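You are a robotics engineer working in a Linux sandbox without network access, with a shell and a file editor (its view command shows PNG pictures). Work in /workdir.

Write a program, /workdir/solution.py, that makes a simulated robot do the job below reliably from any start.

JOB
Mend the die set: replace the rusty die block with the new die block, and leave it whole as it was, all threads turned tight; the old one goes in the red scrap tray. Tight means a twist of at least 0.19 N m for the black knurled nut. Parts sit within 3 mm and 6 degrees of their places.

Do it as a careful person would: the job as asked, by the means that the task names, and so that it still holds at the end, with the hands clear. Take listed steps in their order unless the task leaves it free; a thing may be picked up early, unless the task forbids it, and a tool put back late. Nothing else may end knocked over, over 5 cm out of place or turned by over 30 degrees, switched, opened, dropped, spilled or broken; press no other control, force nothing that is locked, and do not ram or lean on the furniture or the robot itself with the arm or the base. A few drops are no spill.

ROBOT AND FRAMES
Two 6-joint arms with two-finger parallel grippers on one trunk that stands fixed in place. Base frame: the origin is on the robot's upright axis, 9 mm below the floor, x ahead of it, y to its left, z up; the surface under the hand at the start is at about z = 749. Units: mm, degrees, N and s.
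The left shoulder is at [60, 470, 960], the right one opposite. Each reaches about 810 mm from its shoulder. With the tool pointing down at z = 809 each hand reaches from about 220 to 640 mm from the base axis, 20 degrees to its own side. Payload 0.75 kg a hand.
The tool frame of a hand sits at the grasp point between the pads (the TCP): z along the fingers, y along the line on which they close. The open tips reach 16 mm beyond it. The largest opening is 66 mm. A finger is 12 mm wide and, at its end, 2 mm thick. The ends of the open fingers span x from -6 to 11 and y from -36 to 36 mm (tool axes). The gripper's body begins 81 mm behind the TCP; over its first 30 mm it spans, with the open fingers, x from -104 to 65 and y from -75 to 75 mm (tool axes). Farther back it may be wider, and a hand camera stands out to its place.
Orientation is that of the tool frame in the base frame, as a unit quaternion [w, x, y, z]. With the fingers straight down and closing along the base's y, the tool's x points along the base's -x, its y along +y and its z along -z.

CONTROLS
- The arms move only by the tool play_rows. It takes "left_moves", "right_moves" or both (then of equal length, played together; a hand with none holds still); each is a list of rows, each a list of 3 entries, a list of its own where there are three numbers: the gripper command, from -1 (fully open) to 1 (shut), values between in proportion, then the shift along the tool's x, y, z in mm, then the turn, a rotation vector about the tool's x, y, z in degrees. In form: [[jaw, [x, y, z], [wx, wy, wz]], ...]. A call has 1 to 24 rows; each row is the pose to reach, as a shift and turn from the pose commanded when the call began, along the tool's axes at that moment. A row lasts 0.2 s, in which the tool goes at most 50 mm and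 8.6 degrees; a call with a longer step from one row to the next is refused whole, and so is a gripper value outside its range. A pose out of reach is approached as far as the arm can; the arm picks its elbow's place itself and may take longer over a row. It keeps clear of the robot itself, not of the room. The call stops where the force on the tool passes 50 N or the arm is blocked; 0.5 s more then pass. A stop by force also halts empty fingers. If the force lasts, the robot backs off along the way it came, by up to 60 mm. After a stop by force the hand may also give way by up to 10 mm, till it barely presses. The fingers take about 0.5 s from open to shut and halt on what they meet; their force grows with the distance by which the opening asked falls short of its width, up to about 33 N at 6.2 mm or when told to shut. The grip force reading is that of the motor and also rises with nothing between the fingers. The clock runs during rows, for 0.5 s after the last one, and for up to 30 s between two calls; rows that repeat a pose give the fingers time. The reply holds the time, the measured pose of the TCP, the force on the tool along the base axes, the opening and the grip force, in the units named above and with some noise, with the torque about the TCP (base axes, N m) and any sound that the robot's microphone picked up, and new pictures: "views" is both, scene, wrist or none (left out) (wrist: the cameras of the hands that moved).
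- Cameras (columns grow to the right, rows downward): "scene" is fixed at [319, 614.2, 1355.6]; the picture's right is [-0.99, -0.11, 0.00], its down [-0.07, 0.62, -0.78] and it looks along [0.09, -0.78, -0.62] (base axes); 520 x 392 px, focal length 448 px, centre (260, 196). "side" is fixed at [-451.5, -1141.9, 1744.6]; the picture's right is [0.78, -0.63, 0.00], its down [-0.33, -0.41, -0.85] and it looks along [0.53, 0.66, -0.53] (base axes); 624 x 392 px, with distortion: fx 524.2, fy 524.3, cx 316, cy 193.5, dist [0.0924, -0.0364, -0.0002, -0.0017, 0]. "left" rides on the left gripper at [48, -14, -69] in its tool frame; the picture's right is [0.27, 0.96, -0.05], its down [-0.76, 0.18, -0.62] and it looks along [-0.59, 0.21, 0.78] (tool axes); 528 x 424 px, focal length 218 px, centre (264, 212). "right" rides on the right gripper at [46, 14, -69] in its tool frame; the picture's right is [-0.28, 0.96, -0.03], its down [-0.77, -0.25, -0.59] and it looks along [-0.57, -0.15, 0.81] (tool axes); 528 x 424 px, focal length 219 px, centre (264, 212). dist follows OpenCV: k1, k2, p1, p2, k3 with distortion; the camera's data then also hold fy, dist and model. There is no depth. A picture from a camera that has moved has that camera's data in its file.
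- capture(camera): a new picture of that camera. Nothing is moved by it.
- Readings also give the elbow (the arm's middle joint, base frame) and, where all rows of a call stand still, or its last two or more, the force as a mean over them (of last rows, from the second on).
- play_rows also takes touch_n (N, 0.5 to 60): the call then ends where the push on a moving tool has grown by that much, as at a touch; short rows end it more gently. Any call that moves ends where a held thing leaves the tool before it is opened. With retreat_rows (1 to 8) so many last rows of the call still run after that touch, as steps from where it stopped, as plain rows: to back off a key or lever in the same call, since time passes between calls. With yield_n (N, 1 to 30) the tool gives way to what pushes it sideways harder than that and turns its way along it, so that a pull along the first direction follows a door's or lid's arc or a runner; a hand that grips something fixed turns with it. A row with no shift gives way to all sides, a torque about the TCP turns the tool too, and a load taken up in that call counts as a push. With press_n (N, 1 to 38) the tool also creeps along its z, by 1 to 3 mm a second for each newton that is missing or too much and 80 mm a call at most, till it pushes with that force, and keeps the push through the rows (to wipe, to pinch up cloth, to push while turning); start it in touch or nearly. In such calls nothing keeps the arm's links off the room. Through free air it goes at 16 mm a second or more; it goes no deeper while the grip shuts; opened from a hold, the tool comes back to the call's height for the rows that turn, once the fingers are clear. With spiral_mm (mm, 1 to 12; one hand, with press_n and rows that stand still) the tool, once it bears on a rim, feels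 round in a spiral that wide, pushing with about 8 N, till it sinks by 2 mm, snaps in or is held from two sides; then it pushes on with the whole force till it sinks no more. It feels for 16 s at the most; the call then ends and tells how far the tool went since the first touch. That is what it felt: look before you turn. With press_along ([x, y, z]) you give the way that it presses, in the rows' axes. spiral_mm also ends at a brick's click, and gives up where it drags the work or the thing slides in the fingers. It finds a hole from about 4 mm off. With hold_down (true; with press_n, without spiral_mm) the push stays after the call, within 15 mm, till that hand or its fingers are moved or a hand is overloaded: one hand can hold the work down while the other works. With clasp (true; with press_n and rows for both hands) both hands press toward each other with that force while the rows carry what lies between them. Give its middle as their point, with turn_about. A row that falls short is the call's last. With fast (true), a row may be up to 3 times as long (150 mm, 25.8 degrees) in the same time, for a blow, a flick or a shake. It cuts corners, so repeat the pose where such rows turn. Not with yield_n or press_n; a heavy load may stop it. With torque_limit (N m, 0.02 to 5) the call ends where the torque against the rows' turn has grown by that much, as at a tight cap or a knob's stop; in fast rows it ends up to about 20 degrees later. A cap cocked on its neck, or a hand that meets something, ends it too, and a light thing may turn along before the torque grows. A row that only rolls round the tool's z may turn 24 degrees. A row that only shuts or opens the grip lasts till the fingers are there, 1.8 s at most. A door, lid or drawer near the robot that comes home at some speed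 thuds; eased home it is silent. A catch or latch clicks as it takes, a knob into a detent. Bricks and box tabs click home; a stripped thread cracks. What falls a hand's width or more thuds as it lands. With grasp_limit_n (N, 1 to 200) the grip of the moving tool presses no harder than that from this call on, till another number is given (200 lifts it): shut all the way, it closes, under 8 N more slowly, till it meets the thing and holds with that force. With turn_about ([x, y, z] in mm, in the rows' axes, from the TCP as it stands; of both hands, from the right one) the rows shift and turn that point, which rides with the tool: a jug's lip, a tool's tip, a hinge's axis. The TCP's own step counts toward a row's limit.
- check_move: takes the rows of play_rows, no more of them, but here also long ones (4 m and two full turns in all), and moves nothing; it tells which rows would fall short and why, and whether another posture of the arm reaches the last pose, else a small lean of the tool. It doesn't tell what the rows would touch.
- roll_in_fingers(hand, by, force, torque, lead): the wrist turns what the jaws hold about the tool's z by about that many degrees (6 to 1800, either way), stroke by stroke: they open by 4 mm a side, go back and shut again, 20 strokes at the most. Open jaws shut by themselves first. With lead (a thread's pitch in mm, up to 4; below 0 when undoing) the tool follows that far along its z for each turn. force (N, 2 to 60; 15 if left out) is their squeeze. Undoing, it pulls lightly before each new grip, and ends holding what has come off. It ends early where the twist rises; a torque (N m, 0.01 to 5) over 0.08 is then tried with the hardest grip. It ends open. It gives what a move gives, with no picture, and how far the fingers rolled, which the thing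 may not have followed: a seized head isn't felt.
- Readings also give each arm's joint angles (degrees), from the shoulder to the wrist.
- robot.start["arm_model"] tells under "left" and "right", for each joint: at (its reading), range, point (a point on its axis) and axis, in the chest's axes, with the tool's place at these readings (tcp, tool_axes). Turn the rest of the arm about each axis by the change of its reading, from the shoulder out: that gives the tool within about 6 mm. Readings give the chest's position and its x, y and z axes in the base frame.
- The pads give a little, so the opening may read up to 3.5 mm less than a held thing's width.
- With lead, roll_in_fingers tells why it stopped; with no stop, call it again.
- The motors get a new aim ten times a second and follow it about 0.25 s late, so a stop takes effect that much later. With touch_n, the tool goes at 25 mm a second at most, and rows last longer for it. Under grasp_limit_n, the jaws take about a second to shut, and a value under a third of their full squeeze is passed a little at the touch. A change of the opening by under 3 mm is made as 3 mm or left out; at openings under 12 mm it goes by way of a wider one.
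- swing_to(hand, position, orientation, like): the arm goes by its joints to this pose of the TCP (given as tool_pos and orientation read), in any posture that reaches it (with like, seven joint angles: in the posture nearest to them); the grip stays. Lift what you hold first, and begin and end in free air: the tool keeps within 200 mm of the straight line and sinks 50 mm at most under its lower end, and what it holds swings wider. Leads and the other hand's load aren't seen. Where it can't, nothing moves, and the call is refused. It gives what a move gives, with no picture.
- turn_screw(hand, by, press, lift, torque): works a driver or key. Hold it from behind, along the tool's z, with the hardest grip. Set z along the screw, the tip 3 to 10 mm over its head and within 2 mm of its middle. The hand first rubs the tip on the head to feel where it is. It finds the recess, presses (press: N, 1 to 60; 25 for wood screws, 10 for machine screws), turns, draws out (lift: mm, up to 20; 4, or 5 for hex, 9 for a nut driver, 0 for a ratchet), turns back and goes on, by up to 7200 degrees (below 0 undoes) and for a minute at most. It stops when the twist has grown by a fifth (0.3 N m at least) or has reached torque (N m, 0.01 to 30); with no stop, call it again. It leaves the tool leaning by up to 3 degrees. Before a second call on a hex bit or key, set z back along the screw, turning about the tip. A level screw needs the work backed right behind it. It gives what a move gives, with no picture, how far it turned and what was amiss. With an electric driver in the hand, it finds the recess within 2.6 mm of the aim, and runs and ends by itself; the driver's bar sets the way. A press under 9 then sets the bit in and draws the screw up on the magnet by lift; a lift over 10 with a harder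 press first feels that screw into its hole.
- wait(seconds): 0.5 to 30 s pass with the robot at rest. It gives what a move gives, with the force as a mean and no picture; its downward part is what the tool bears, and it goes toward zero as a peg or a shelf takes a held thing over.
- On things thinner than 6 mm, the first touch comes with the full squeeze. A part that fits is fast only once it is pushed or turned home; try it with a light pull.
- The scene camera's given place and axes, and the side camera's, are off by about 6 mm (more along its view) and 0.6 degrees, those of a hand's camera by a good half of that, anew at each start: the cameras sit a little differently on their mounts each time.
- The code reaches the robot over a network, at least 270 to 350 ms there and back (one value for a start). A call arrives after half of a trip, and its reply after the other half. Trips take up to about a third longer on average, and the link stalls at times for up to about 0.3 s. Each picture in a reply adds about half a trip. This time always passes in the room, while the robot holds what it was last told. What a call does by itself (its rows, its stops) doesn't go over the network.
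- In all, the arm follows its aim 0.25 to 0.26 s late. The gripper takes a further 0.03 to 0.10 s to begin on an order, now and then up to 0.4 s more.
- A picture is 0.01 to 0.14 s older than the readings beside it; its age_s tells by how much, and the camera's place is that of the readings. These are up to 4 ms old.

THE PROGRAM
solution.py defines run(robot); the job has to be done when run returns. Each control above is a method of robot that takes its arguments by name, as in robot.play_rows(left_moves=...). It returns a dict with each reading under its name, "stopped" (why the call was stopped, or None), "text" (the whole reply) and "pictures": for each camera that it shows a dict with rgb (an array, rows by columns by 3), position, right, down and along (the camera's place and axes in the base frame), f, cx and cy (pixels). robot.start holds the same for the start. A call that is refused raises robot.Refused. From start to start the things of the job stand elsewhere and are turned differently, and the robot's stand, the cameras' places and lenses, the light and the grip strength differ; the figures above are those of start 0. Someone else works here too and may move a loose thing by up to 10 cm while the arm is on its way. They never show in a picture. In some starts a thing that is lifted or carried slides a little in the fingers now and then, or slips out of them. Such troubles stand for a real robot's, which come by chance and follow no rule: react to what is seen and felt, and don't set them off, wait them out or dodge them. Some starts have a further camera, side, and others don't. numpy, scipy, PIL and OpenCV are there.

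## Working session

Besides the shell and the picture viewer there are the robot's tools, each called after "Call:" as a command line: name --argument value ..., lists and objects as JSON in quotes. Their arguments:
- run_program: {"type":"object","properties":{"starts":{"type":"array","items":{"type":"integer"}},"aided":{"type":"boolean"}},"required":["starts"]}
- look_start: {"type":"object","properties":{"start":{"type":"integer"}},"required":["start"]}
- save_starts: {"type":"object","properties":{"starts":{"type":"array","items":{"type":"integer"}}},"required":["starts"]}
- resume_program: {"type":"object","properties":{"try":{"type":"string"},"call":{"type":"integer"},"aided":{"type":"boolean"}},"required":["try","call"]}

Start 0 reads:
time: 0.0
left_tool_pos: [285.2, 53.3, 1060.0]
left_orientation: [-0.004, 0.0, 1.0, 0.006]
left_ft_force: [0.9, -0.3, 0.0]
left_moment: [0.03, 0.0, -0.04]
left_finger_gap: 65.9
left_finger_force: 0.1
left_joint angles: [61.6, 25.1, 0.0, 54.7, 0.0, 101.1, 61.5]
left_elbow: [146.0, 311.1, 1206.1]
right_tool_pos: [305.7, -179.9, 1072.9]
right_orientation: [-0.004, 0.001, 1.0, -0.006]
right_ft_force: [-0.4, -0.3, 0.6]
right_moment: [-0.05, 0.06, 0.02]
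right_finger_gap: 65.9
right_finger_force: 0.1
right_joint angles: [49.8, 4.7, 0.0, 81.8, 0.0, 94.4, 49.8]
right_elbow: [114.0, -405.9, 1254.0]
chest position: [-0.1, -0.1, 960.1]
chest axes: [[1.0, -0.0002, 0.0], [0.0002, 1.0, 0.0], [0.0, 0.0, 1.0]]
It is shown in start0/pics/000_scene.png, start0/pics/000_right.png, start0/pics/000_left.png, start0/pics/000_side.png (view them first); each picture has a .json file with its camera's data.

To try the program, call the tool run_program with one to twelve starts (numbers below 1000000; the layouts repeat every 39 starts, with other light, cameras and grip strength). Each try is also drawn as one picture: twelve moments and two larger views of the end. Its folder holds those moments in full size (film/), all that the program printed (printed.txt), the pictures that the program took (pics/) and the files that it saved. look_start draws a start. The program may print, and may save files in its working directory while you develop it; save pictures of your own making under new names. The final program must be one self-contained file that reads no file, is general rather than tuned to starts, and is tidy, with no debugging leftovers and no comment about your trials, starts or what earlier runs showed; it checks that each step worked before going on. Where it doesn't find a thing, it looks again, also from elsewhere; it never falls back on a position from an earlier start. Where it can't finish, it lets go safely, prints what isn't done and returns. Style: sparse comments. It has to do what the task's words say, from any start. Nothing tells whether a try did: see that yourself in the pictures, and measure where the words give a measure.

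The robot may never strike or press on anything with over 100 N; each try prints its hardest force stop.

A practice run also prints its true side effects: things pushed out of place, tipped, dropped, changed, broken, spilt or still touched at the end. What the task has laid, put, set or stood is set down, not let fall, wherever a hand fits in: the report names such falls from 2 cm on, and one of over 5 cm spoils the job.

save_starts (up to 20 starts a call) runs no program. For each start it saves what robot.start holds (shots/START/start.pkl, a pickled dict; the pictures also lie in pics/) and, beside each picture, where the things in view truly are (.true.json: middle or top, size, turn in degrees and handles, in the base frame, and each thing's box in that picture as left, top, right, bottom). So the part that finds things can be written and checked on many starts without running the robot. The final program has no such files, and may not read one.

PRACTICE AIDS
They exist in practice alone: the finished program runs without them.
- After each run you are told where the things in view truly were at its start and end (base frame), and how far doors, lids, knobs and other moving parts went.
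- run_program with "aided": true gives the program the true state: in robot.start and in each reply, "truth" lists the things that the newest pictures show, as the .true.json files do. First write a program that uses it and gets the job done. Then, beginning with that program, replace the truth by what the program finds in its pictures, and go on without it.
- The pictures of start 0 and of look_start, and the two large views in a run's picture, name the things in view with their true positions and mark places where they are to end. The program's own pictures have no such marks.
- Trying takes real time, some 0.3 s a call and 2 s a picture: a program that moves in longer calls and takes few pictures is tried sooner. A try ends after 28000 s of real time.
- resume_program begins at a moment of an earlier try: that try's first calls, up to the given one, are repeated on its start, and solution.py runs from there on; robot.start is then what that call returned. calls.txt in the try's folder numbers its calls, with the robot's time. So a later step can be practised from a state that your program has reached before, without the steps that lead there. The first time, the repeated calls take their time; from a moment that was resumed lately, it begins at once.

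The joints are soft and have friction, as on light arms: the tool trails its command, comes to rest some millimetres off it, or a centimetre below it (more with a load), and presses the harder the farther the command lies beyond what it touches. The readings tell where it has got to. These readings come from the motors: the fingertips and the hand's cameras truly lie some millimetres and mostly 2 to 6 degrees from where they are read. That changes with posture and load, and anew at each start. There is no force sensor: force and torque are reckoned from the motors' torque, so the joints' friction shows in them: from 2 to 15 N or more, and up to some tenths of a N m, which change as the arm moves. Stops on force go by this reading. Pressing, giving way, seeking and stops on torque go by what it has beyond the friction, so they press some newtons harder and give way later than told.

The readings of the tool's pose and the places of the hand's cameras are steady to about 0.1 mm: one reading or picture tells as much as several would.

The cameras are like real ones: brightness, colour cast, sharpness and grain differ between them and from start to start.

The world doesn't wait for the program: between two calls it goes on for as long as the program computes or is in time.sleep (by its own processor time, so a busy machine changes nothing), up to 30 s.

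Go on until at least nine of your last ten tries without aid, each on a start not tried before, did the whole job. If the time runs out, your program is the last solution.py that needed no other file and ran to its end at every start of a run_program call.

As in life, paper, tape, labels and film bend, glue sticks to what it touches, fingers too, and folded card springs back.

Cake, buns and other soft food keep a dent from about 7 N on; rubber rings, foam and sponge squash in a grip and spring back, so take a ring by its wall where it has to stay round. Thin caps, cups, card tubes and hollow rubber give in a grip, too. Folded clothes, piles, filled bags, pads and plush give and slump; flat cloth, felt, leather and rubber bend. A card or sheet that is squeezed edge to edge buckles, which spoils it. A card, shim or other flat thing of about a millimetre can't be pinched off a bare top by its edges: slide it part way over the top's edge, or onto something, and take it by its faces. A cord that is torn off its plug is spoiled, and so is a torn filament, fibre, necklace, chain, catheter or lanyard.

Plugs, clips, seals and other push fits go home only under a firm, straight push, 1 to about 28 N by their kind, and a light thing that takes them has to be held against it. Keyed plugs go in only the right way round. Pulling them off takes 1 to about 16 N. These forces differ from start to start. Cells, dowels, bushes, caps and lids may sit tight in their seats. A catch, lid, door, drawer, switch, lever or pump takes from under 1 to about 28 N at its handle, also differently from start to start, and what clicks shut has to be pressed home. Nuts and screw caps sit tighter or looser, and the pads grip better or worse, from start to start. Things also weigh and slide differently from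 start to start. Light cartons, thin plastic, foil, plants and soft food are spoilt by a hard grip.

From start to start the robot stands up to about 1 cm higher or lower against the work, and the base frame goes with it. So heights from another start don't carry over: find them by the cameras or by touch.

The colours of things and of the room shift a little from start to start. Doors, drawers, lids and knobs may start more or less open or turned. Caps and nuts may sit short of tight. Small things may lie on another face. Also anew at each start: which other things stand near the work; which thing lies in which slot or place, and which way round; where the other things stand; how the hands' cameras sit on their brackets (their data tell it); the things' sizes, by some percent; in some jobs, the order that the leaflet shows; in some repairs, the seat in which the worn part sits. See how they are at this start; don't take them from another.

```bash
cd /workdir; ls -laR . | head -50; cat start0/pics/*.json; nproc; free -g; python3 -c "import cv2, scipy, numpy; print(cv2.__version__, scipy.__version__, numpy.__version__)"
```

```text
.:
total 16
drwxr-xr-x  4 agent agent 4096 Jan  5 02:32 .
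drwxr-xr-x 22 root  root  4096 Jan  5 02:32 ..
drwxr-xr-x  2 agent agent 4096 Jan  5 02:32 pics
drwxr-xr-x  3 agent agent 4096 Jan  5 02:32 start0

./pics:
total 8
drwxr-xr-x 2 agent agent 4096 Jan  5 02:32 .
drwxr-xr-x 4 agent agent 4096 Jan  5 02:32 ..

./start0:
total 12
drwxr-xr-x 3 agent agent 4096 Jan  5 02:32 .
drwxr-xr-x 4 agent agent 4096 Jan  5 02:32 ..
drwxr-xr-x 2 agent agent 4096 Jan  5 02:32 pics

./start0/pics:
total 1284
drwxr-xr-x 2 agent agent   4096 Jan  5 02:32 .
drwxr-xr-x 3 agent agent   4096 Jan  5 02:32 ..
-rw-r--r-- 1 agent agent    195 Jan  1  1970 000_left.json
-rw-r--r-- 1 agent agent 302808 Jan  1  1970 000_left.png
-rw-r--r-- 1 agent agent    197 Jan  1  1970 000_right.json
-rw-r--r-- 1 agent agent 345553 Jan  1  1970 000_right.png
-rw-r--r-- 1 agent agent    197 Jan  1  1970 000_scene.json
-rw-r--r-- 1 agent agent 305944 Jan  1  1970 000_scene.png
-rw-r--r-- 1 agent agent    279 Jan  1  1970 000_side.json
-rw-r--r-- 1 agent agent 331307 Jan  1  1970 000_side.png
{"position": [237.2, 37.8, 1129.4], "right": [-0.2662, 0.9617, 0.0643], "down": [0.7673, 0.1711, 0.6181], "along": [0.5835, 0.2139, -0.7835], "f": 217.5, "cx": 264.0, "cy": 212.0, "age_s": 0.024}{"position": [259.4, -165.3, 1141.0], "right": [0.2853, 0.9584, 0.0125], "down": [0.7723, -0.2376, 0.5891], "along": [0.5676, -0.1584, -0.808], "f": 218.7, "cx": 264.0, "cy": 212.0, "age_s": 0.048}{"position": [319.0, 614.2, 1355.6], "right": [-0.9936, -0.1129, 0.0], "down": [-0.0703, 0.6185, -0.7826], "along": [0.0884, -0.7776, -0.6225], "f": 447.8, "cx": 260.0, "cy": 196.0, "age_s": 0.034}{"position": [-451.5, -1141.9, 1744.6], "right": [0.7789, -0.6271, 0.0], "down": [-0.3338, -0.4146, -0.8466], "along": [0.5309, 0.6594, -0.5322], "f": 524.2, "cx": 316.0, "cy": 193.5, "fy": 524.3, "dist":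 [0.0924, -0.0364, -0.0002, -0.0017, 0], "model": "radial", "age_s": 0.034}2
               total        used        free      shared  buff/cache   available
Mem:               3           0           3           0           0           3
Swap:              0           0           0
4.12.0 1.16.1 2.3.5
```

View /workdir/start0/pics/000_scene.png

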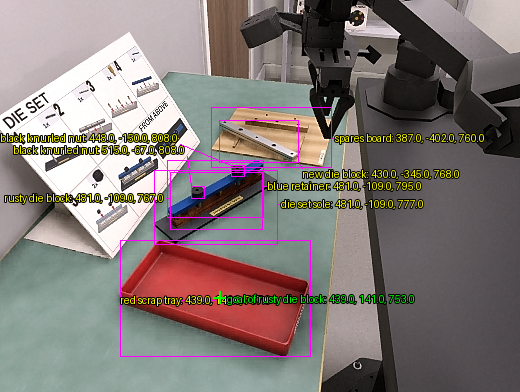

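View /workdir/start0/pics/000_right.png

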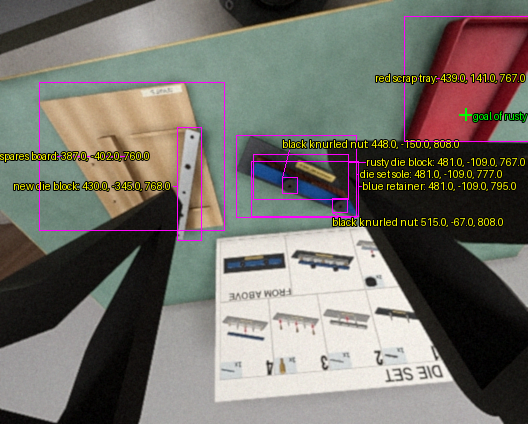

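View /workdir/start0/pics/000_left.png

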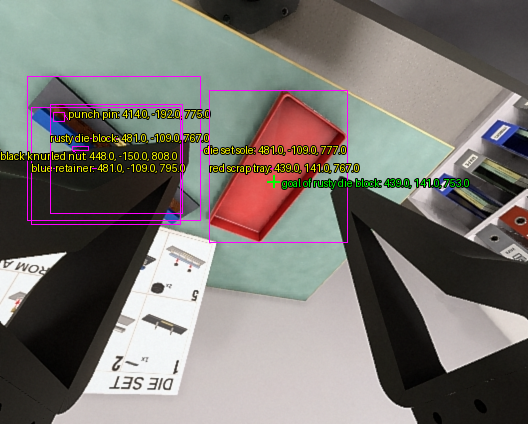

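View /workdir/start0/pics/000_side.png

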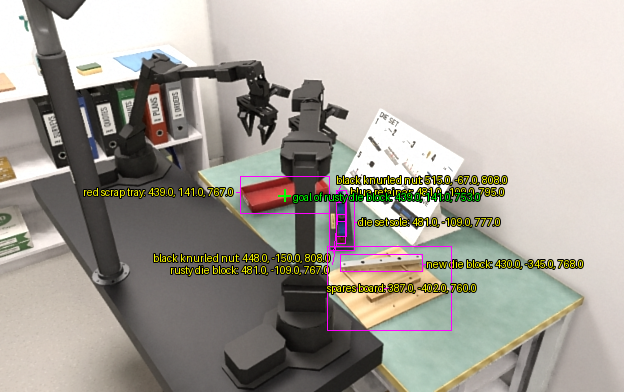

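Call:
save_starts --starts '[0,1,2,3,4,5,6,7,8,9,10,11,12,13,14,15,16,17,18,19]'

```text
shots/0: start.pkl, pics/000_scene.true.json, pics/000_right.true.json, pics/000_left.true.json, pics/000_side.true.json
shots/1: start.pkl, pics/000_scene.true.json, pics/000_right.true.json, pics/000_left.true.json, pics/000_side.true.json
shots/2: start.pkl, pics/000_scene.true.json, pics/000_right.true.json, pics/000_left.true.json, pics/000_side.true.json
shots/3: start.pkl, pics/000_scene.true.json, pics/000_right.true.json, pics/000_left.true.json, pics/000_side.true.json
shots/4: start.pkl, pics/000_scene.true.json, pics/000_right.true.json, pics/000_left.true.json, pics/000_side.true.json
shots/5: start.pkl, pics/000_scene.true.json, pics/000_right.true.json, pics/000_left.true.json, pics/000_side.true.json
shots/6: start.pkl, pics/000_scene.true.json, pics/000_right.true.json, pics/000_left.true.json, pics/000_side.true.json
shots/7: start.pkl, pics/000_scene.true.json, pics/000_right.true.json, pics/000_left.true.json, pics/000_side.true.json
shots/8: start.pkl, pics/000_scene.true.json, pics/000_right.true.json, pics/000_left.true.json, pics/000_side.true.json
shots/9: start.pkl, pics/000_scene.true.json, pics/000_right.true.json, pics/000_left.true.json, pics/000_side.true.json
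shots/10: start.pkl, pics/000_scene.true.json, pics/000_right.true.json, pics/000_left.true.json, pics/000_side.true.json
shots/11: start.pkl, pics/000_scene.true.json, pics/000_right.true.json, pics/000_left.true.json, pics/000_side.true.json
shots/12: start.pkl, pics/000_scene.true.json, pics/000_right.true.json, pics/000_left.true.json, pics/000_side.true.json
shots/13: start.pkl, pics/000_scene.true.json, pics/000_right.true.json, pics/000_left.true.json, pics/000_side.true.json
shots/14: start.pkl, pics/000_scene.true.json, pics/000_right.true.json, pics/000_left.true.json, pics/000_side.true.json
shots/15: start.pkl, pics/000_scene.true.json, pics/000_right.true.json, pics/000_left.true.json, pics/000_side.true.json
shots/16: start.pkl, pics/000_scene.true.json, pics/000_right.true.json, pics/000_left.true.json, pics/000_side.true.json
shots/17: start.pkl, pics/000_scene.true.json, pics/000_right.true.json, pics/000_left.true.json, pics/000_side.true.json
shots/18: start.pkl, pics/000_scene.true.json, pics/000_right.true.json, pics/000_left.true.json, pics/000_side.true.json
shots/19: start.pkl, pics/000_scene.true.json, pics/000_right.true.json, pics/000_left.true.json, pics/000_side.true.json
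```

Call:
save_starts --starts '[20,21,22,23,24,25,26,27,28,29,30,31,32,33,34,35,36,37,38,39]'

```text
shots/20: start.pkl, pics/000_scene.true.json, pics/000_right.true.json, pics/000_left.true.json, pics/000_side.true.json
shots/21: start.pkl, pics/000_scene.true.json, pics/000_right.true.json, pics/000_left.true.json, pics/000_side.true.json
shots/22: start.pkl, pics/000_scene.true.json, pics/000_right.true.json, pics/000_left.true.json, pics/000_side.true.json
shots/23: start.pkl, pics/000_scene.true.json, pics/000_right.true.json, pics/000_left.true.json, pics/000_side.true.json
shots/24: start.pkl, pics/000_scene.true.json, pics/000_right.true.json, pics/000_left.true.json, pics/000_side.true.json
shots/25: start.pkl, pics/000_scene.true.json, pics/000_right.true.json, pics/000_left.true.json, pics/000_side.true.json
shots/26: start.pkl, pics/000_scene.true.json, pics/000_right.true.json, pics/000_left.true.json, pics/000_side.true.json
shots/27: start.pkl, pics/000_scene.true.json, pics/000_right.true.json, pics/000_left.true.json, pics/000_side.true.json
shots/28: start.pkl, pics/000_scene.true.json, pics/000_right.true.json, pics/000_left.true.json, pics/000_side.true.json
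shots/29: start.pkl, pics/000_scene.true.json, pics/000_right.true.json, pics/000_left.true.json, pics/000_side.true.json
shots/30: start.pkl, pics/000_scene.true.json, pics/000_right.true.json, pics/000_left.true.json, pics/000_side.true.json
shots/31: start.pkl, pics/000_scene.true.json, pics/000_right.true.json, pics/000_left.true.json, pics/000_side.true.json
shots/32: start.pkl, pics/000_scene.true.json, pics/000_right.true.json, pics/000_left.true.json, pics/000_side.true.json
shots/33: start.pkl, pics/000_scene.true.json, pics/000_right.true.json, pics/000_left.true.json, pics/000_side.true.json
shots/34: start.pkl, pics/000_scene.true.json, pics/000_right.true.json, pics/000_left.true.json, pics/000_side.true.json
shots/35: start.pkl, pics/000_scene.true.json, pics/000_right.true.json, pics/000_left.true.json, pics/000_side.true.json
shots/36: start.pkl, pics/000_scene.true.json, pics/000_right.true.json, pics/000_left.true.json, pics/000_side.true.json
shots/37: start.pkl, pics/000_scene.true.json, pics/000_right.true.json, pics/000_left.true.json, pics/000_side.true.json
shots/38: start.pkl, pics/000_scene.true.json, pics/000_right.true.json, pics/000_left.true.json, pics/000_side.true.json
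shots/39: start.pkl, pics/000_scene.true.json, pics/000_right.true.json, pics/000_left.true.json, pics/000_side.true.json
```

```bash
cd /workdir; ls shots/0/pics; cat shots/0/pics/000_scene.true.json; echo; cat shots/0/pics/000_left.true.json; echo; python3 -c "
import pickle
d=pickle.load(open('shots/0/start.pkl','rb'))
for k,v in d.items():
    if k=='pictures':
        for c,p in v.items(): print(c,{a:(b if a!='rgb' else b.shape) for a,b in p.items()})
    else: print(k,repr(v))
"
```

```text
000_left.json
000_left.png
000_left.true.json
000_right.json
000_right.png
000_right.true.json
000_scene.json
000_scene.png
000_scene.true.json
000_side.json
000_side.png
000_side.true.json
{"time_s": 0.0, "things": [{"name": "die set sole", "centre": [481.0, -109.0, 777.0], "size": [281.0, 71.0, 56.0], "yaw": -129.0, "tilt": 0, "foot_top_z": [749.0, 805.0], "box": [154, 170, 277, 244]}, {"name": "new die block", "centre": [430.0, -345.0, 768.0], "size": [234.0, 22.0, 15.0], "yaw": 148.0, "tilt": 3, "foot_top_z": [755.0, 780.0], "box": [219, 120, 298, 162]}, {"name": "punch pin", "centre": [414.0, -192.0, 775.0], "size": [13.0, 13.0, 30.0], "yaw": -129.0, "tilt": 0, "foot_top_z": [760.0, 790.0]}, {"name": "blue retainer", "centre": [481.0, -109.0, 795.0], "size": [241.0, 22.0, 9.0], "yaw": -129.0, "tilt": 0, "foot_top_z": [791.0, 800.0], "box": [167, 160, 263, 217]}, {"name": "black knurled nut", "centre": [515.0, -67.0, 808.0], "size": [26.0, 26.0, 15.0], "yaw": 139.0, "tilt": 0, "foot_top_z": [800.0, 815.0], "box": [191, 186, 204, 198]}, {"name": "black knurled nut", "centre": [448.0, -150.0, 808.0], "size": [26.0, 26.0, 15.0], "yaw": -82.0, "tilt": 0, "foot_top_z": [801.0, 815.0], "box": [231, 165, 244, 176]}, {"name": "rusty die block", "centre": [481.0, -109.0, 767.0], "size":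 [234.0, 22.0, 15.0], "yaw": -129.0, "tilt": 0, "foot_top_z": [759.0, 774.0], "box": [170, 172, 262, 229]}, {"name": "red scrap tray", "top": [439.0, 141.0, 753.0], "size": [119.0, 277.0], "yaw": -103.0}, {"name": "red scrap tray", "centre": [439.0, 141.0, 767.0], "size": [129.0, 287.0, 35.0], "yaw": -103.0, "tilt": 0, "foot_top_z": [749.0, 784.0], "box": [120, 240, 310, 356]}, {"name": "spares board", "centre": [387.0, -402.0, 760.0], "size": [228.0, 277.0, 21.0], "yaw": -98.0, "tilt": 0, "foot_top_z": [749.0, 770.0], "box": [211, 107, 331, 167]}]}
{"time_s": 0.0, "things": [{"name": "die set sole", "centre": [481.0, -109.0, 777.0], "size": [281.0, 71.0, 56.0], "yaw": -129.0, "tilt": 0, "foot_top_z": [749.0, 805.0], "box": [27, 76, 200, 220]}, {"name": "new die block", "centre": [430.0, -345.0, 768.0], "size": [234.0, 22.0, 15.0], "yaw": 148.0, "tilt": 3, "foot_top_z": [755.0, 780.0]}, {"name": "punch pin", "centre": [414.0, -192.0, 775.0], "size": [13.0, 13.0, 30.0], "yaw": -129.0, "tilt": 0, "foot_top_z": [760.0, 790.0], "box": [53, 112, 64, 121]}, {"name": "blue retainer", "centre": [481.0, -109.0, 795.0], "size": [241.0, 22.0, 9.0], "yaw": -129.0, "tilt": 0, "foot_top_z": [791.0, 800.0], "box": [31, 107, 180, 224]}, {"name": "black knurled nut", "centre": [515.0, -67.0, 808.0], "size": [26.0, 26.0, 15.0], "yaw": 139.0, "tilt": 0, "foot_top_z": [800.0, 815.0]}, {"name": "black knurled nut", "centre": [448.0, -150.0, 808.0], "size": [26.0, 26.0, 15.0], "yaw": -82.0, "tilt": 0, "foot_top_z": [801.0, 815.0], "box": [72, 146, 88, 150]}, {"name": "rusty die block", "centre": [481.0, -109.0, 767.0], "size": [234.0, 22.0, 15.0], "yaw": -129.0, "tilt": 0, "foot_top_z": [759.0, 774.0], "box": [50, 104, 182, 213]}, {"name": "red scrap tray", "top": [439.0, 141.0, 753.0], "size":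 [119.0, 277.0], "yaw": -103.0}, {"name": "red scrap tray", "centre": [439.0, 141.0, 767.0], "size": [129.0, 287.0, 35.0], "yaw": -103.0, "tilt": 0, "foot_top_z": [749.0, 784.0], "box": [209, 90, 347, 242]}, {"name": "spares board", "centre": [387.0, -402.0, 760.0], "size": [228.0, 277.0, 21.0], "yaw": -98.0, "tilt": 0, "foot_top_z": [749.0, 770.0]}]}
stopped None
text 'time: 0.0\nleft_tool_pos: [285.2, 53.3, 1060.0]\nleft_orientation: [-0.004, 0.0, 1.0, 0.006]\nleft_ft_force: [0.9, -0.3, 0.0]\nleft_moment: [0.03, 0.0, -0.04]\nleft_finger_gap: 65.9\nleft_finger_force: 0.1\nleft_joint angles: [61.6, 25.1, 0.0, 54.7, 0.0, 101.1, 61.5]\nleft_elbow: [146.0, 311.1, 1206.1]\nright_tool_pos: [305.7, -179.9, 1072.9]\nright_orientation: [-0.004, 0.001, 1.0, -0.006]\nright_ft_force: [-0.4, -0.3, 0.6]\nright_moment: [-0.05, 0.06, 0.02]\nright_finger_gap: 65.9\nright_finger_force: 0.1\nright_joint angles: [49.8, 4.7, 0.0, 81.8, 0.0, 94.4, 49.8]\nright_elbow: [114.0, -405.9, 1254.0]\nchest position: [-0.1, -0.1, 960.1]\nchest axes: [[1.0, -0.0002, 0.0], [0.0002, 1.0, 0.0], [0.0, 0.0, 1.0]]'
time 0.0
left_tool_pos [285.2, 53.3, 1060.0]
left_orientation [-0.004, 0.0, 1.0, 0.006]
left_ft_force [0.9, -0.3, 0.0]
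left_moment [0.03, 0.0, -0.04]
left_finger_gap 65.9
left_finger_force 0.1
left_joint angles [61.6, 25.1, 0.0, 54.7, 0.0, 101.1, 61.5]
left_elbow [146.0, 311.1, 1206.1]
right_tool_pos [305.7, -179.9, 1072.9]
right_orientation [-0.004, 0.001, 1.0, -0.006]
right_ft_force [-0.4, -0.3, 0.6]
right_moment [-0.05, 0.06, 0.02]
right_finger_gap 65.9
right_finger_force 0.1
right_joint angles [49.8, 4.7, 0.0, 81.8, 0.0, 94.4, 49.8]
right_elbow [114.0, -405.9, 1254.0]
chest position [-0.1, -0.1, 960.1]
chest axes [[1.0, -0.0002, 0.0], [0.0002, 1.0, 0.0], [0.0, 0.0, 1.0]]
scene {'position': array([ 319. ,  614.2, 1355.6]), 'right': array([-0.9936, -0.1129,  0.    ]), 'down': array([-0.0703,  0.6185, -0.7826]), 'along': array([ 0.0884, -0.7776, -0.6225]), 'f': 447.8, 'cx': 260.0, 'cy': 196.0, 'age_s': 0.034, 'rgb': (392, 520, 3)}
right {'position': array([ 259.4, -165.3, 1141. ]), 'right': array([0.2853, 0.9584, 0.0125]), 'down': array([ 0.7723, -0.2376,  0.5891]), 'along': array([ 0.5676, -0.1584, -0.808 ]), 'f': 218.7, 'cx': 264.0, 'cy': 212.0, 'age_s': 0.048, 'rgb': (424, 528, 3)}
left {'position': array([ 237.2,   37.8, 1129.4]), 'right': array([-0.2662,  0.9617,  0.0643]), 'down': array([0.7673, 0.1711, 0.6181]), 'along': array([ 0.5835,  0.2139, -0.7835]), 'f': 217.5, 'cx': 264.0, 'cy': 212.0, 'age_s': 0.024, 'rgb': (424, 528, 3)}
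side {'position': array([ -451.5, -1141.9,  1744.6]), 'right': array([ 0.7789, -0.6271,  0.    ]), 'down': array([-0.3338, -0.4146, -0.8466]), 'along': array([ 0.5309,  0.6594, -0.5322]), 'f': 524.2, 'cx': 316.0, 'cy': 193.5, 'fy': 524.3, 'dist': array([ 0.0924, -0.0364, -0.0002, -0.0017,  0.    ]), 'model': 'radial', 'age_s': 0.034, 'rgb': (392, 624, 3)}
arm_model {'left': {'at': [61.59, 25.08, 0.01, 54.7, 0.04, 101.06, 61.53], 'range': [[-175.0, 175.0], [-104.0, 70.0], [0.0, 0.0], [2.0, 178.0], [-175.0, 175.0], [-105.0, 126.0], [-175.0, 175.0]], 'point': [[60.0, 470.0, -48.0], [60.0, 470.0, 0.0], [60.0, 470.0, 0.0], [146.2, 310.7, 246.5], [239.8, 137.6, 281.9], [286.6, 51.0, 299.7], [285.8, 52.3, 194.9]], 'axis': [[0.0, 0.0, -1.0], [0.8796, 0.4757, 0.0], [0.0, 0.0, 0.0], [0.8796, 0.4757, 0.0], [-0.4682, 0.8657, -0.1773], [0.8797, 0.4756, -0.0007], [0.0077, -0.0127, 0.9999]], 'slides': [False, False, False, False, False, False, False], 'tcp': [285.2, 53.5, 99.9], 'tool_axes': [[-1.0, 0.0005, 0.0069], [0.0006, 0.9999, 0.0127], [-0.0069, 0.0127, -0.9999]]}, 'right': {'at': [49.78, 4.66, 0.01, 81.81, -0.04, 94.41, 49.77], 'range': [[-175.0, 175.0], [-104.0, 70.0], [0.0, 0.0], [2.0, 178.0], [-175.0, 175.0], [-105.0, 126.0], [-175.0, 175.0]], 'point': [[60.0, -470.0, -48.1], [60.0, -470.0, 0.0], [60.0, -470.0, 0.0], [114.1, -406.1, 294.2], [243.0, -253.6, 306.5], [307.4, -177.4, 312.6], [306.5, -178.7, 207.9]], 'axis': [[0.0, 0.0, 1.0], [-0.7635, 0.6458, 0.0], [0.0, 0.0, 0.0], [-0.7635, 0.6458, 0.0], [0.6446, 0.7621, 0.0616], [-0.7635, 0.6458, -0.0006], [-0.0094, -0.0121, -0.9999]], 'slides': [False, False, False, False, False, False, False], 'tcp': [305.6, -179.9, 112.9], 'tool_axes': [[-1.0, 0.0009, 0.0086], [0.0007, 0.9999, -0.0121], [-0.0086, -0.0121, -0.9999]]}}
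```

```bash
cd /workdir; mkdir -p dev; cat > dev/lst.py <<'E'
import json,glob,pickle
for s in range(40):
    th={}
    for f in sorted(glob.glob(f'shots/{s}/pics/*.true.json')):
        for t in json.load(open(f))['things']:
            k=(t['name'],tuple(t.get('centre',t.get('top'))))
            th[k]=t
    d=pickle.load(open(f'shots/{s}/start.pkl','rb'))
    print('==',s,list(d['pictures']),d['left_tool_pos'],d['right_tool_pos'],d['pictures']['scene']['position'],d['pictures']['scene']['f'])
    for k,t in sorted(th.items()):
        if 'top' in t: continue
        print('   ',t['name'],[int(x) for x in k[1]],[int(x) for x in t['size']],t['yaw'],t.get('tilt'),t.get('foot_top_z'))
E
python3 dev/lst.py > dev/lst.txt; head -130 dev/lst.txt; cut -d'[' -f1 dev/lst.txt | grep -v == | sort | uniq -c
```

```text
== 0 ['scene', 'right', 'left', 'side'] [285.2, 53.3, 1060.0] [305.7, -179.9, 1072.9] [ 319.   614.2 1355.6] 447.8
    black knurled nut [448, -150, 808] [26, 26, 15] -82.0 0 [801.0, 815.0]
    black knurled nut [515, -67, 808] [26, 26, 15] 139.0 0 [800.0, 815.0]
    blue retainer [481, -109, 795] [241, 22, 9] -129.0 0 [791.0, 800.0]
    die set sole [481, -109, 777] [281, 71, 56] -129.0 0 [749.0, 805.0]
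    new die block [430, -345, 768] [234, 22, 15] 148.0 3 [755.0, 780.0]
    punch pin [414, -192, 775] [13, 13, 30] -129.0 0 [760.0, 790.0]
    red scrap tray [439, 141, 767] [129, 287, 35] -103.0 0 [749.0, 784.0]
    rusty die block [481, -109, 767] [234, 22, 15] -129.0 0 [759.0, 774.0]
    spares board [387, -402, 760] [228, 277, 21] -98.0 0 [749.0, 770.0]
== 1 ['scene', 'right', 'left', 'side'] [273.3, 98.7, 1080.3] [266.6, -114.3, 1064.3] [   34.5 -1062.8  1519.1] 538.5
    black knurled nut [409, -7, 810] [28, 28, 16] 53.0 0 [802.0, 818.0]
    black knurled nut [480, -100, 811] [28, 28, 16] 63.0 0 [803.0, 819.0]
    blue retainer [444, -53, 797] [264, 24, 10] -53.0 0 [792.0, 802.0]
    die set sole [444, -53, 777] [307, 78, 61] -53.0 0 [747.0, 808.0]
    new die block [381, -412, 768] [255, 24, 16] 4.0 6 [745.0, 790.0]
    red scrap tray [490, 208, 766] [141, 313, 38] -78.0 0 [747.0, 785.0]
    rusty die block [444, -53, 766] [255, 24, 16] -53.0 0 [758.0, 774.0]
== 2 ['scene', 'right', 'left', 'side'] [329.6, 130.6, 1039.1] [367.9, -199.5, 1042.4] [ -64.6 -729.3 1373.6] 482.1
    black knurled nut [433, -153, 803] [28, 28, 16] -111.0 0 [795.0, 811.0]
    black knurled nut [435, -37, 803] [28, 28, 16] -48.0 0 [795.0, 811.0]
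    blue retainer [434, -95, 789] [263, 24, 10] -91.0 0 [784.0, 794.0]
    die set leaflet [715, -52, 872] [420, 193, 265] -93.0 0 [739.0, 1004.0]
    die set sole [434, -95, 769] [306, 78, 61] -91.0 0 [739.0, 799.0]
    new die block [502, -411, 760] [254, 24, 16] -32.0 3 [745.0, 774.0]
    red scrap tray [447, 205, 758] [140, 313, 38] -76.0 0 [739.0, 777.0]
    rusty die block [434, -95, 758] [254, 24, 16] -91.0 0 [750.0, 766.0]
    spares board [422, -458, 750] [248, 302, 23] -104.0 0 [739.0, 762.0]
== 3 ['scene', 'right', 'left', 'side'] [405.7, 276.5, 1017.5] [345.5, -77.3, 1015.2] [ 148.3 -652.2 1392.8] 512.3
    black knurled nut [389, 20, 805] [25, 25, 14] -26.0 0 [798.0, 812.0]
    black knurled nut [482, -25, 805] [25, 25, 14] 121.0 0 [798.0, 813.0]
    blue retainer [436, -3, 793] [235, 21, 9] -26.0 0 [789.0, 798.0]
    die set leaflet [759, -39, 882] [420, 193, 265] -88.0 0 [749.0, 1014.0]
    die set sole [436, -3, 776] [273, 69, 54] -26.0 0 [749.0, 803.0]
    new die block [420, -287, 768] [227, 21, 14] 165.0 3 [755.0, 780.0]
    punch pin [342, 43, 774] [13, 13, 29] -26.0 0 [760.0, 788.0]
    punch pin [436, -3, 774] [13, 13, 29] -26.0 0 [760.0, 788.0]
    punch pin [529, -48, 774] [13, 13, 29] -26.0 0 [760.0, 788.0]
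    red scrap tray [477, 233, 766] [125, 279, 34] -99.0 0 [749.0, 783.0]
    rusty die block [436, -3, 766] [227, 21, 14] -26.0 0 [759.0, 773.0]
    spares board [480, -342, 759] [221, 269, 20] -78.0 0 [749.0, 769.0]
== 4 ['scene', 'right', 'left', 'side'] [272.3, 101.3, 1059.6] [327.7, -134.6, 993.2] [   4.4 -927.2 1736.1] 538.5
    black knurled nut [434, -40, 790] [25, 25, 15] -77.0 0 [782.0, 797.0]
    black knurled nut [521, -99, 789] [25, 25, 15] -34.0 0 [781.0, 796.0]
    blue retainer [477, -70, 777] [237, 21, 9] -34.0 0 [773.0, 782.0]
    die set leaflet [733, -89, 865] [420, 193, 265] -89.0 0 [732.0, 998.0]
    die set sole [477, -70, 760] [276, 70, 55] -34.0 0 [732.0, 787.0]
    new die block [372, -394, 750] [230, 21, 15] 77.0 6 [736.0, 764.0]
    red scrap tray [447, 167, 749] [126, 282, 34] -96.0 0 [732.0, 766.0]
    rusty die block [477, -70, 749] [230, 21, 15] -34.0 0 [742.0, 757.0]
    spares board [476, -439, 742] [224, 272, 20] -77.0 0 [732.0, 753.0]
== 5 ['scene', 'right', 'left', 'side'] [338.1, 106.5, 1040.1] [357.7, -216.5, 1006.5] [  40.9 -939.6 1142.2] 538.5
    black knurled nut [382, -103, 807] [27, 27, 16] 119.0 0 [799.0, 815.0]
    black knurled nut [465, -180, 807] [27, 27, 16] -43.0 0 [799.0, 815.0]
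    blue retainer [424, -141, 794] [257, 23, 9] -43.0 0 [790.0, 799.0]
    die set leaflet [724, -174, 878] [420, 193, 265] -93.0 0 [746.0, 1011.0]
    die set sole [424, -141, 775] [299, 76, 59] -43.0 0 [746.0, 805.0]
    new die block [379, -473, 766] [248, 23, 16] -151.0 3 [752.0, 781.0]
    punch pin [341, -64, 773] [14, 14, 32] -43.0 0 [757.0, 789.0]
    punch pin [424, -141, 773] [14, 14, 32] -43.0 0 [757.0, 789.0]
    punch pin [507, -219, 773] [14, 14, 32] -43.0 0 [757.0, 789.0]
    red scrap tray [514, 181, 764] [137, 305, 37] -85.0 0 [746.0, 783.0]
    rusty die block [424, -141, 764] [248, 23, 16] -43.0 0 [756.0, 772.0]
    spares board [452, -547, 757] [242, 295, 22] -80.0 0 [746.0, 768.0]
== 6 ['scene', 'right', 'left', 'side'] [332.8, 122.7, 1048.5] [313.7, -164.7, 1082.1] [  -7.4  668.4 1220. ] 495.5
    black knurled nut [485, -118, 802] [28, 28, 16] -95.0 0 [794.0, 811.0]
    black knurled nut [495, -1, 802] [28, 28, 16] -95.0 0 [794.0, 811.0]
    blue retainer [490, -60, 789] [264, 24, 10] -95.0 0 [785.0, 794.0]
    die set sole [490, -60, 770] [307, 78, 61] -95.0 0 [739.0, 800.0]
    new die block [458, -295, 762] [255, 24, 16] 178.0 0 [754.0, 770.0]
    punch pin [480, -176, 768] [14, 14, 32] -95.0 0 [751.0, 784.0]
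    punch pin [490, -60, 768] [14, 14, 32] -95.0 0 [751.0, 784.0]
    punch pin [499, 57, 768] [14, 14, 32] -95.0 0 [751.0, 784.0]
    red scrap tray [466, 285, 758] [141, 314, 38] -92.0 0 [739.0, 777.0]
    rusty die block [490, -60, 758] [255, 24, 16] -95.0 0 [750.0, 767.0]
    spares board [450, -373, 751] [249, 303, 23] -97.0 0 [739.0, 762.0]
== 7 ['scene', 'right', 'left', 'side'] [308.9, 173.4, 1088.1] [336.0, -111.8, 1040.0] [ 124.3  753.  1204.7] 515.7
    black knurled nut [435, -98, 801] [24, 24, 14] -25.0 0 [794.0, 808.0]
    black knurled nut [469, -4, 801] [24, 24, 14] -1.0 0 [794.0, 808.0]
    blue retainer [452, -51, 790] [226, 20, 8] -110.0 0 [785.0, 794.0]
    die set leaflet [733, -100, 879] [420, 193, 265] -92.0 0 [747.0, 1012.0]
    die set sole [452, -51, 773] [263, 67, 52] -110.0 0 [747.0, 799.0]
    new die block [503, -389, 764] [219, 20, 14] 134.0 5 [749.0, 779.0]
    punch pin [485, 43, 771] [12, 12, 28] -110.0 0 [757.0, 785.0]
    red scrap tray [545, 234, 763] [120, 269, 32] -82.0 0 [747.0, 779.0]
    rusty die block [452, -51, 763] [219, 20, 14] -110.0 0 [756.0, 770.0]
== 8 ['scene', 'right', 'left', 'side'] [307.9, 176.4, 1060.9] [350.0, -50.1, 960.4] [ 377.7  740.6 1466.6] 466.0
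    black knurled nut [398, 67, 808] [26, 26, 15] -40.0 0 [801.0, 816.0]
    black knurled nut [482, -3, 808] [26, 26, 15] -40.0 0 [801.0, 816.0]
    blue retainer [440, 32, 796] [246, 22, 9] -40.0 0 [791.0, 801.0]
    die set leaflet [710, -47, 882] [420, 193, 265] -85.0 0 [749.0, 1015.0]
    die set sole [440, 32, 778] [287, 73, 57] -40.0 0 [749.0, 806.0]
    new die block [447, -297, 770] [238, 22, 15] 11.0 0 [763.0, 778.0]
    punch pin [356, 102, 776] [13, 13, 30] -40.0 0 [761.0, 791.0]
    punch pin [440, 32, 776] [13, 13, 30] -40.0 0 [761.0, 791.0]
    punch pin [524, -38, 776] [13, 13, 30] -40.0 0 [761.0, 791.0]
    red scrap tray [457, 306, 767] [131, 293, 35] -109.0 0 [749.0, 785.0]
    rusty die block [440, 32, 767] [238, 22, 15] -40.0 0 [759.0, 775.0]
    spares board [421, -350, 760] [232, 283, 21] -83.0 0 [749.0, 771.0]
== 9 ['scene', 'right', 'left', 'side'] [359.5, 213.3, 984.3] [342.1, -90.0, 986.5] [ 102.4 -915.8 1091.8] 538.5
    black knurled nut [379, 28, 801] [28, 28, 16] -63.0 0 [793.0, 809.0]
    black knurled nut [433, -76, 801] [28, 28, 16] -63.0 0 [793.0, 809.0]
    blue retainer [406, -24, 788] [264, 24, 10] -63.0 0 [783.0, 793.0]
    die set sole [406, -24, 768] [307, 78, 61] -63.0 0 [738.0, 799.0]
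    new die block [437, -383, 758] [255, 24, 16] 61.0 9 [738.0, 777.0]
    punch pin [352, 80, 766] [14, 14, 32] -63.0 0 [750.0, 782.0]
    punch pin [406, -24, 766] [14, 14, 32] -63.0 0 [750.0, 782.0]
    punch pin [459, -128, 766] [14, 14, 32] -63.0 0 [750.0, 782.0]
    red scrap tray [489, 240, 757] [141, 314, 38] -100.0 0 [738.0, 776.0]
    rusty die block [406, -24, 757] [255, 24, 16] -63.0 0 [749.0, 765.0]
== 10 ['scene', 'right', 'left', 'side'] [368.6, 445.2, 989.0] [287.3, 34.4, 948.1] [ 176.5 -738.7 1071.1] 538.5
    black knurled nut [354, 174, 796] [25, 25, 15] -174.0 0 [789.0, 803.0]
    black knurled nut [378, 71, 797] [25, 25, 15] 112.0 0 [789.0, 804.0]
    blue retainer [366, 122, 784] [239, 22, 9] -77.0 0 [779.0, 788.0]
    die set leaflet [641, 68, 871] [420, 193, 265] -87.0 0 [738.0, 1004.0]
    die set sole [366, 122, 766] [278, 71, 55] -77.0 0 [738.0, 793.0]
    new die block [432, -184, 751] [231, 22, 15] 161.0 3 [738.0, 764.0]
    punch pin [342, 225, 764] [13, 13, 29] -77.0 0 [749.0, 778.0]
    punch pin [366, 122, 764] [13, 13, 29] -77.0 0 [749.0, 778.0]
    punch pin [390, 19, 764] [13, 13, 29] -77.0 0 [749.0, 778.0]
    red scrap tray [393, 371, 755] [127, 284, 34] -89.0 0 [738.0, 773.0]
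    rusty die block [366, 122, 755] [231, 22, 15] -77.0 0 [748.0, 763.0]
== 11 ['scene', 'right', 'left', 'side'] [345.8, 78.0, 1010.0] [370.3, -281.7, 1076.4] [   4.2 -776.8 1370.9] 505.1
    black knurled nut [421, -166, 805] [25, 25, 14] -88.0 0 [798.0, 812.0]
    black knurled nut [522, -143, 805] [25, 25, 14] -167.0 0 [798.0, 812.0]
    blue retainer [471, -155, 793] [234, 21, 9] -167.0 0 [789.0, 798.0]
    die set leaflet [736, -199, 882] [420, 193, 265] -100.0 0 [749.0, 1014.0]
    die set sole [471, -155, 776] [272, 69, 54] -167.0 0 [749.0, 803.0]
    new die block [495, -456, 767] [226, 21, 14] 5.0 3 [755.0, 780.0]
    punch pin [370, -178, 774] [12, 12, 29] -167.0 0 [760.0, 788.0]
     80     black knurled nut 
     40     blue retainer 
     25     die set leaflet 
     40     die set sole 
     40     new die block 
     60     punch pin 
     40     red scrap tray 
     40     rusty die block 
     31     spares board 
```

```bash
cd /workdir; cat > dev/mont.py <<'E'
import sys,cv2,numpy as np
def mont(ims,cols):
    h=max(i.shape[0] for i in ims);w=max(i.shape[1] for i in ims)
    rows=(len(ims)+cols-1)//cols
    o=np.zeros((rows*h,cols*w,3),np.uint8)
    for k,i in enumerate(ims):
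        r,c=divmod(k,cols); o[r*h:r*h+i.shape[0],c*w:c*w+i.shape[1]]=i
    return o
if __name__=='__main__':
    out=sys.argv[1];cols=int(sys.argv[2]);sc=float(sys.argv[3])
    ims=[]
    for f in sys.argv[4:]:
        i=cv2.imread(f); i=cv2.resize(i,None,fx=sc,fy=sc,interpolation=cv2.INTER_CUBIC if sc>1 else cv2.INTER_AREA)
        cv2.putText(i,f[-28:],(2,12),0,0.4,(0,255,255),1); ims.append(i)
    cv2.imwrite(out,mont(ims,cols))
E
python3 dev/mont.py /tmp/a.png 3 1 shots/{0,1,2,3,4,5,6,7,8}/pics/000_scene.png
```

```text
(no output)
```

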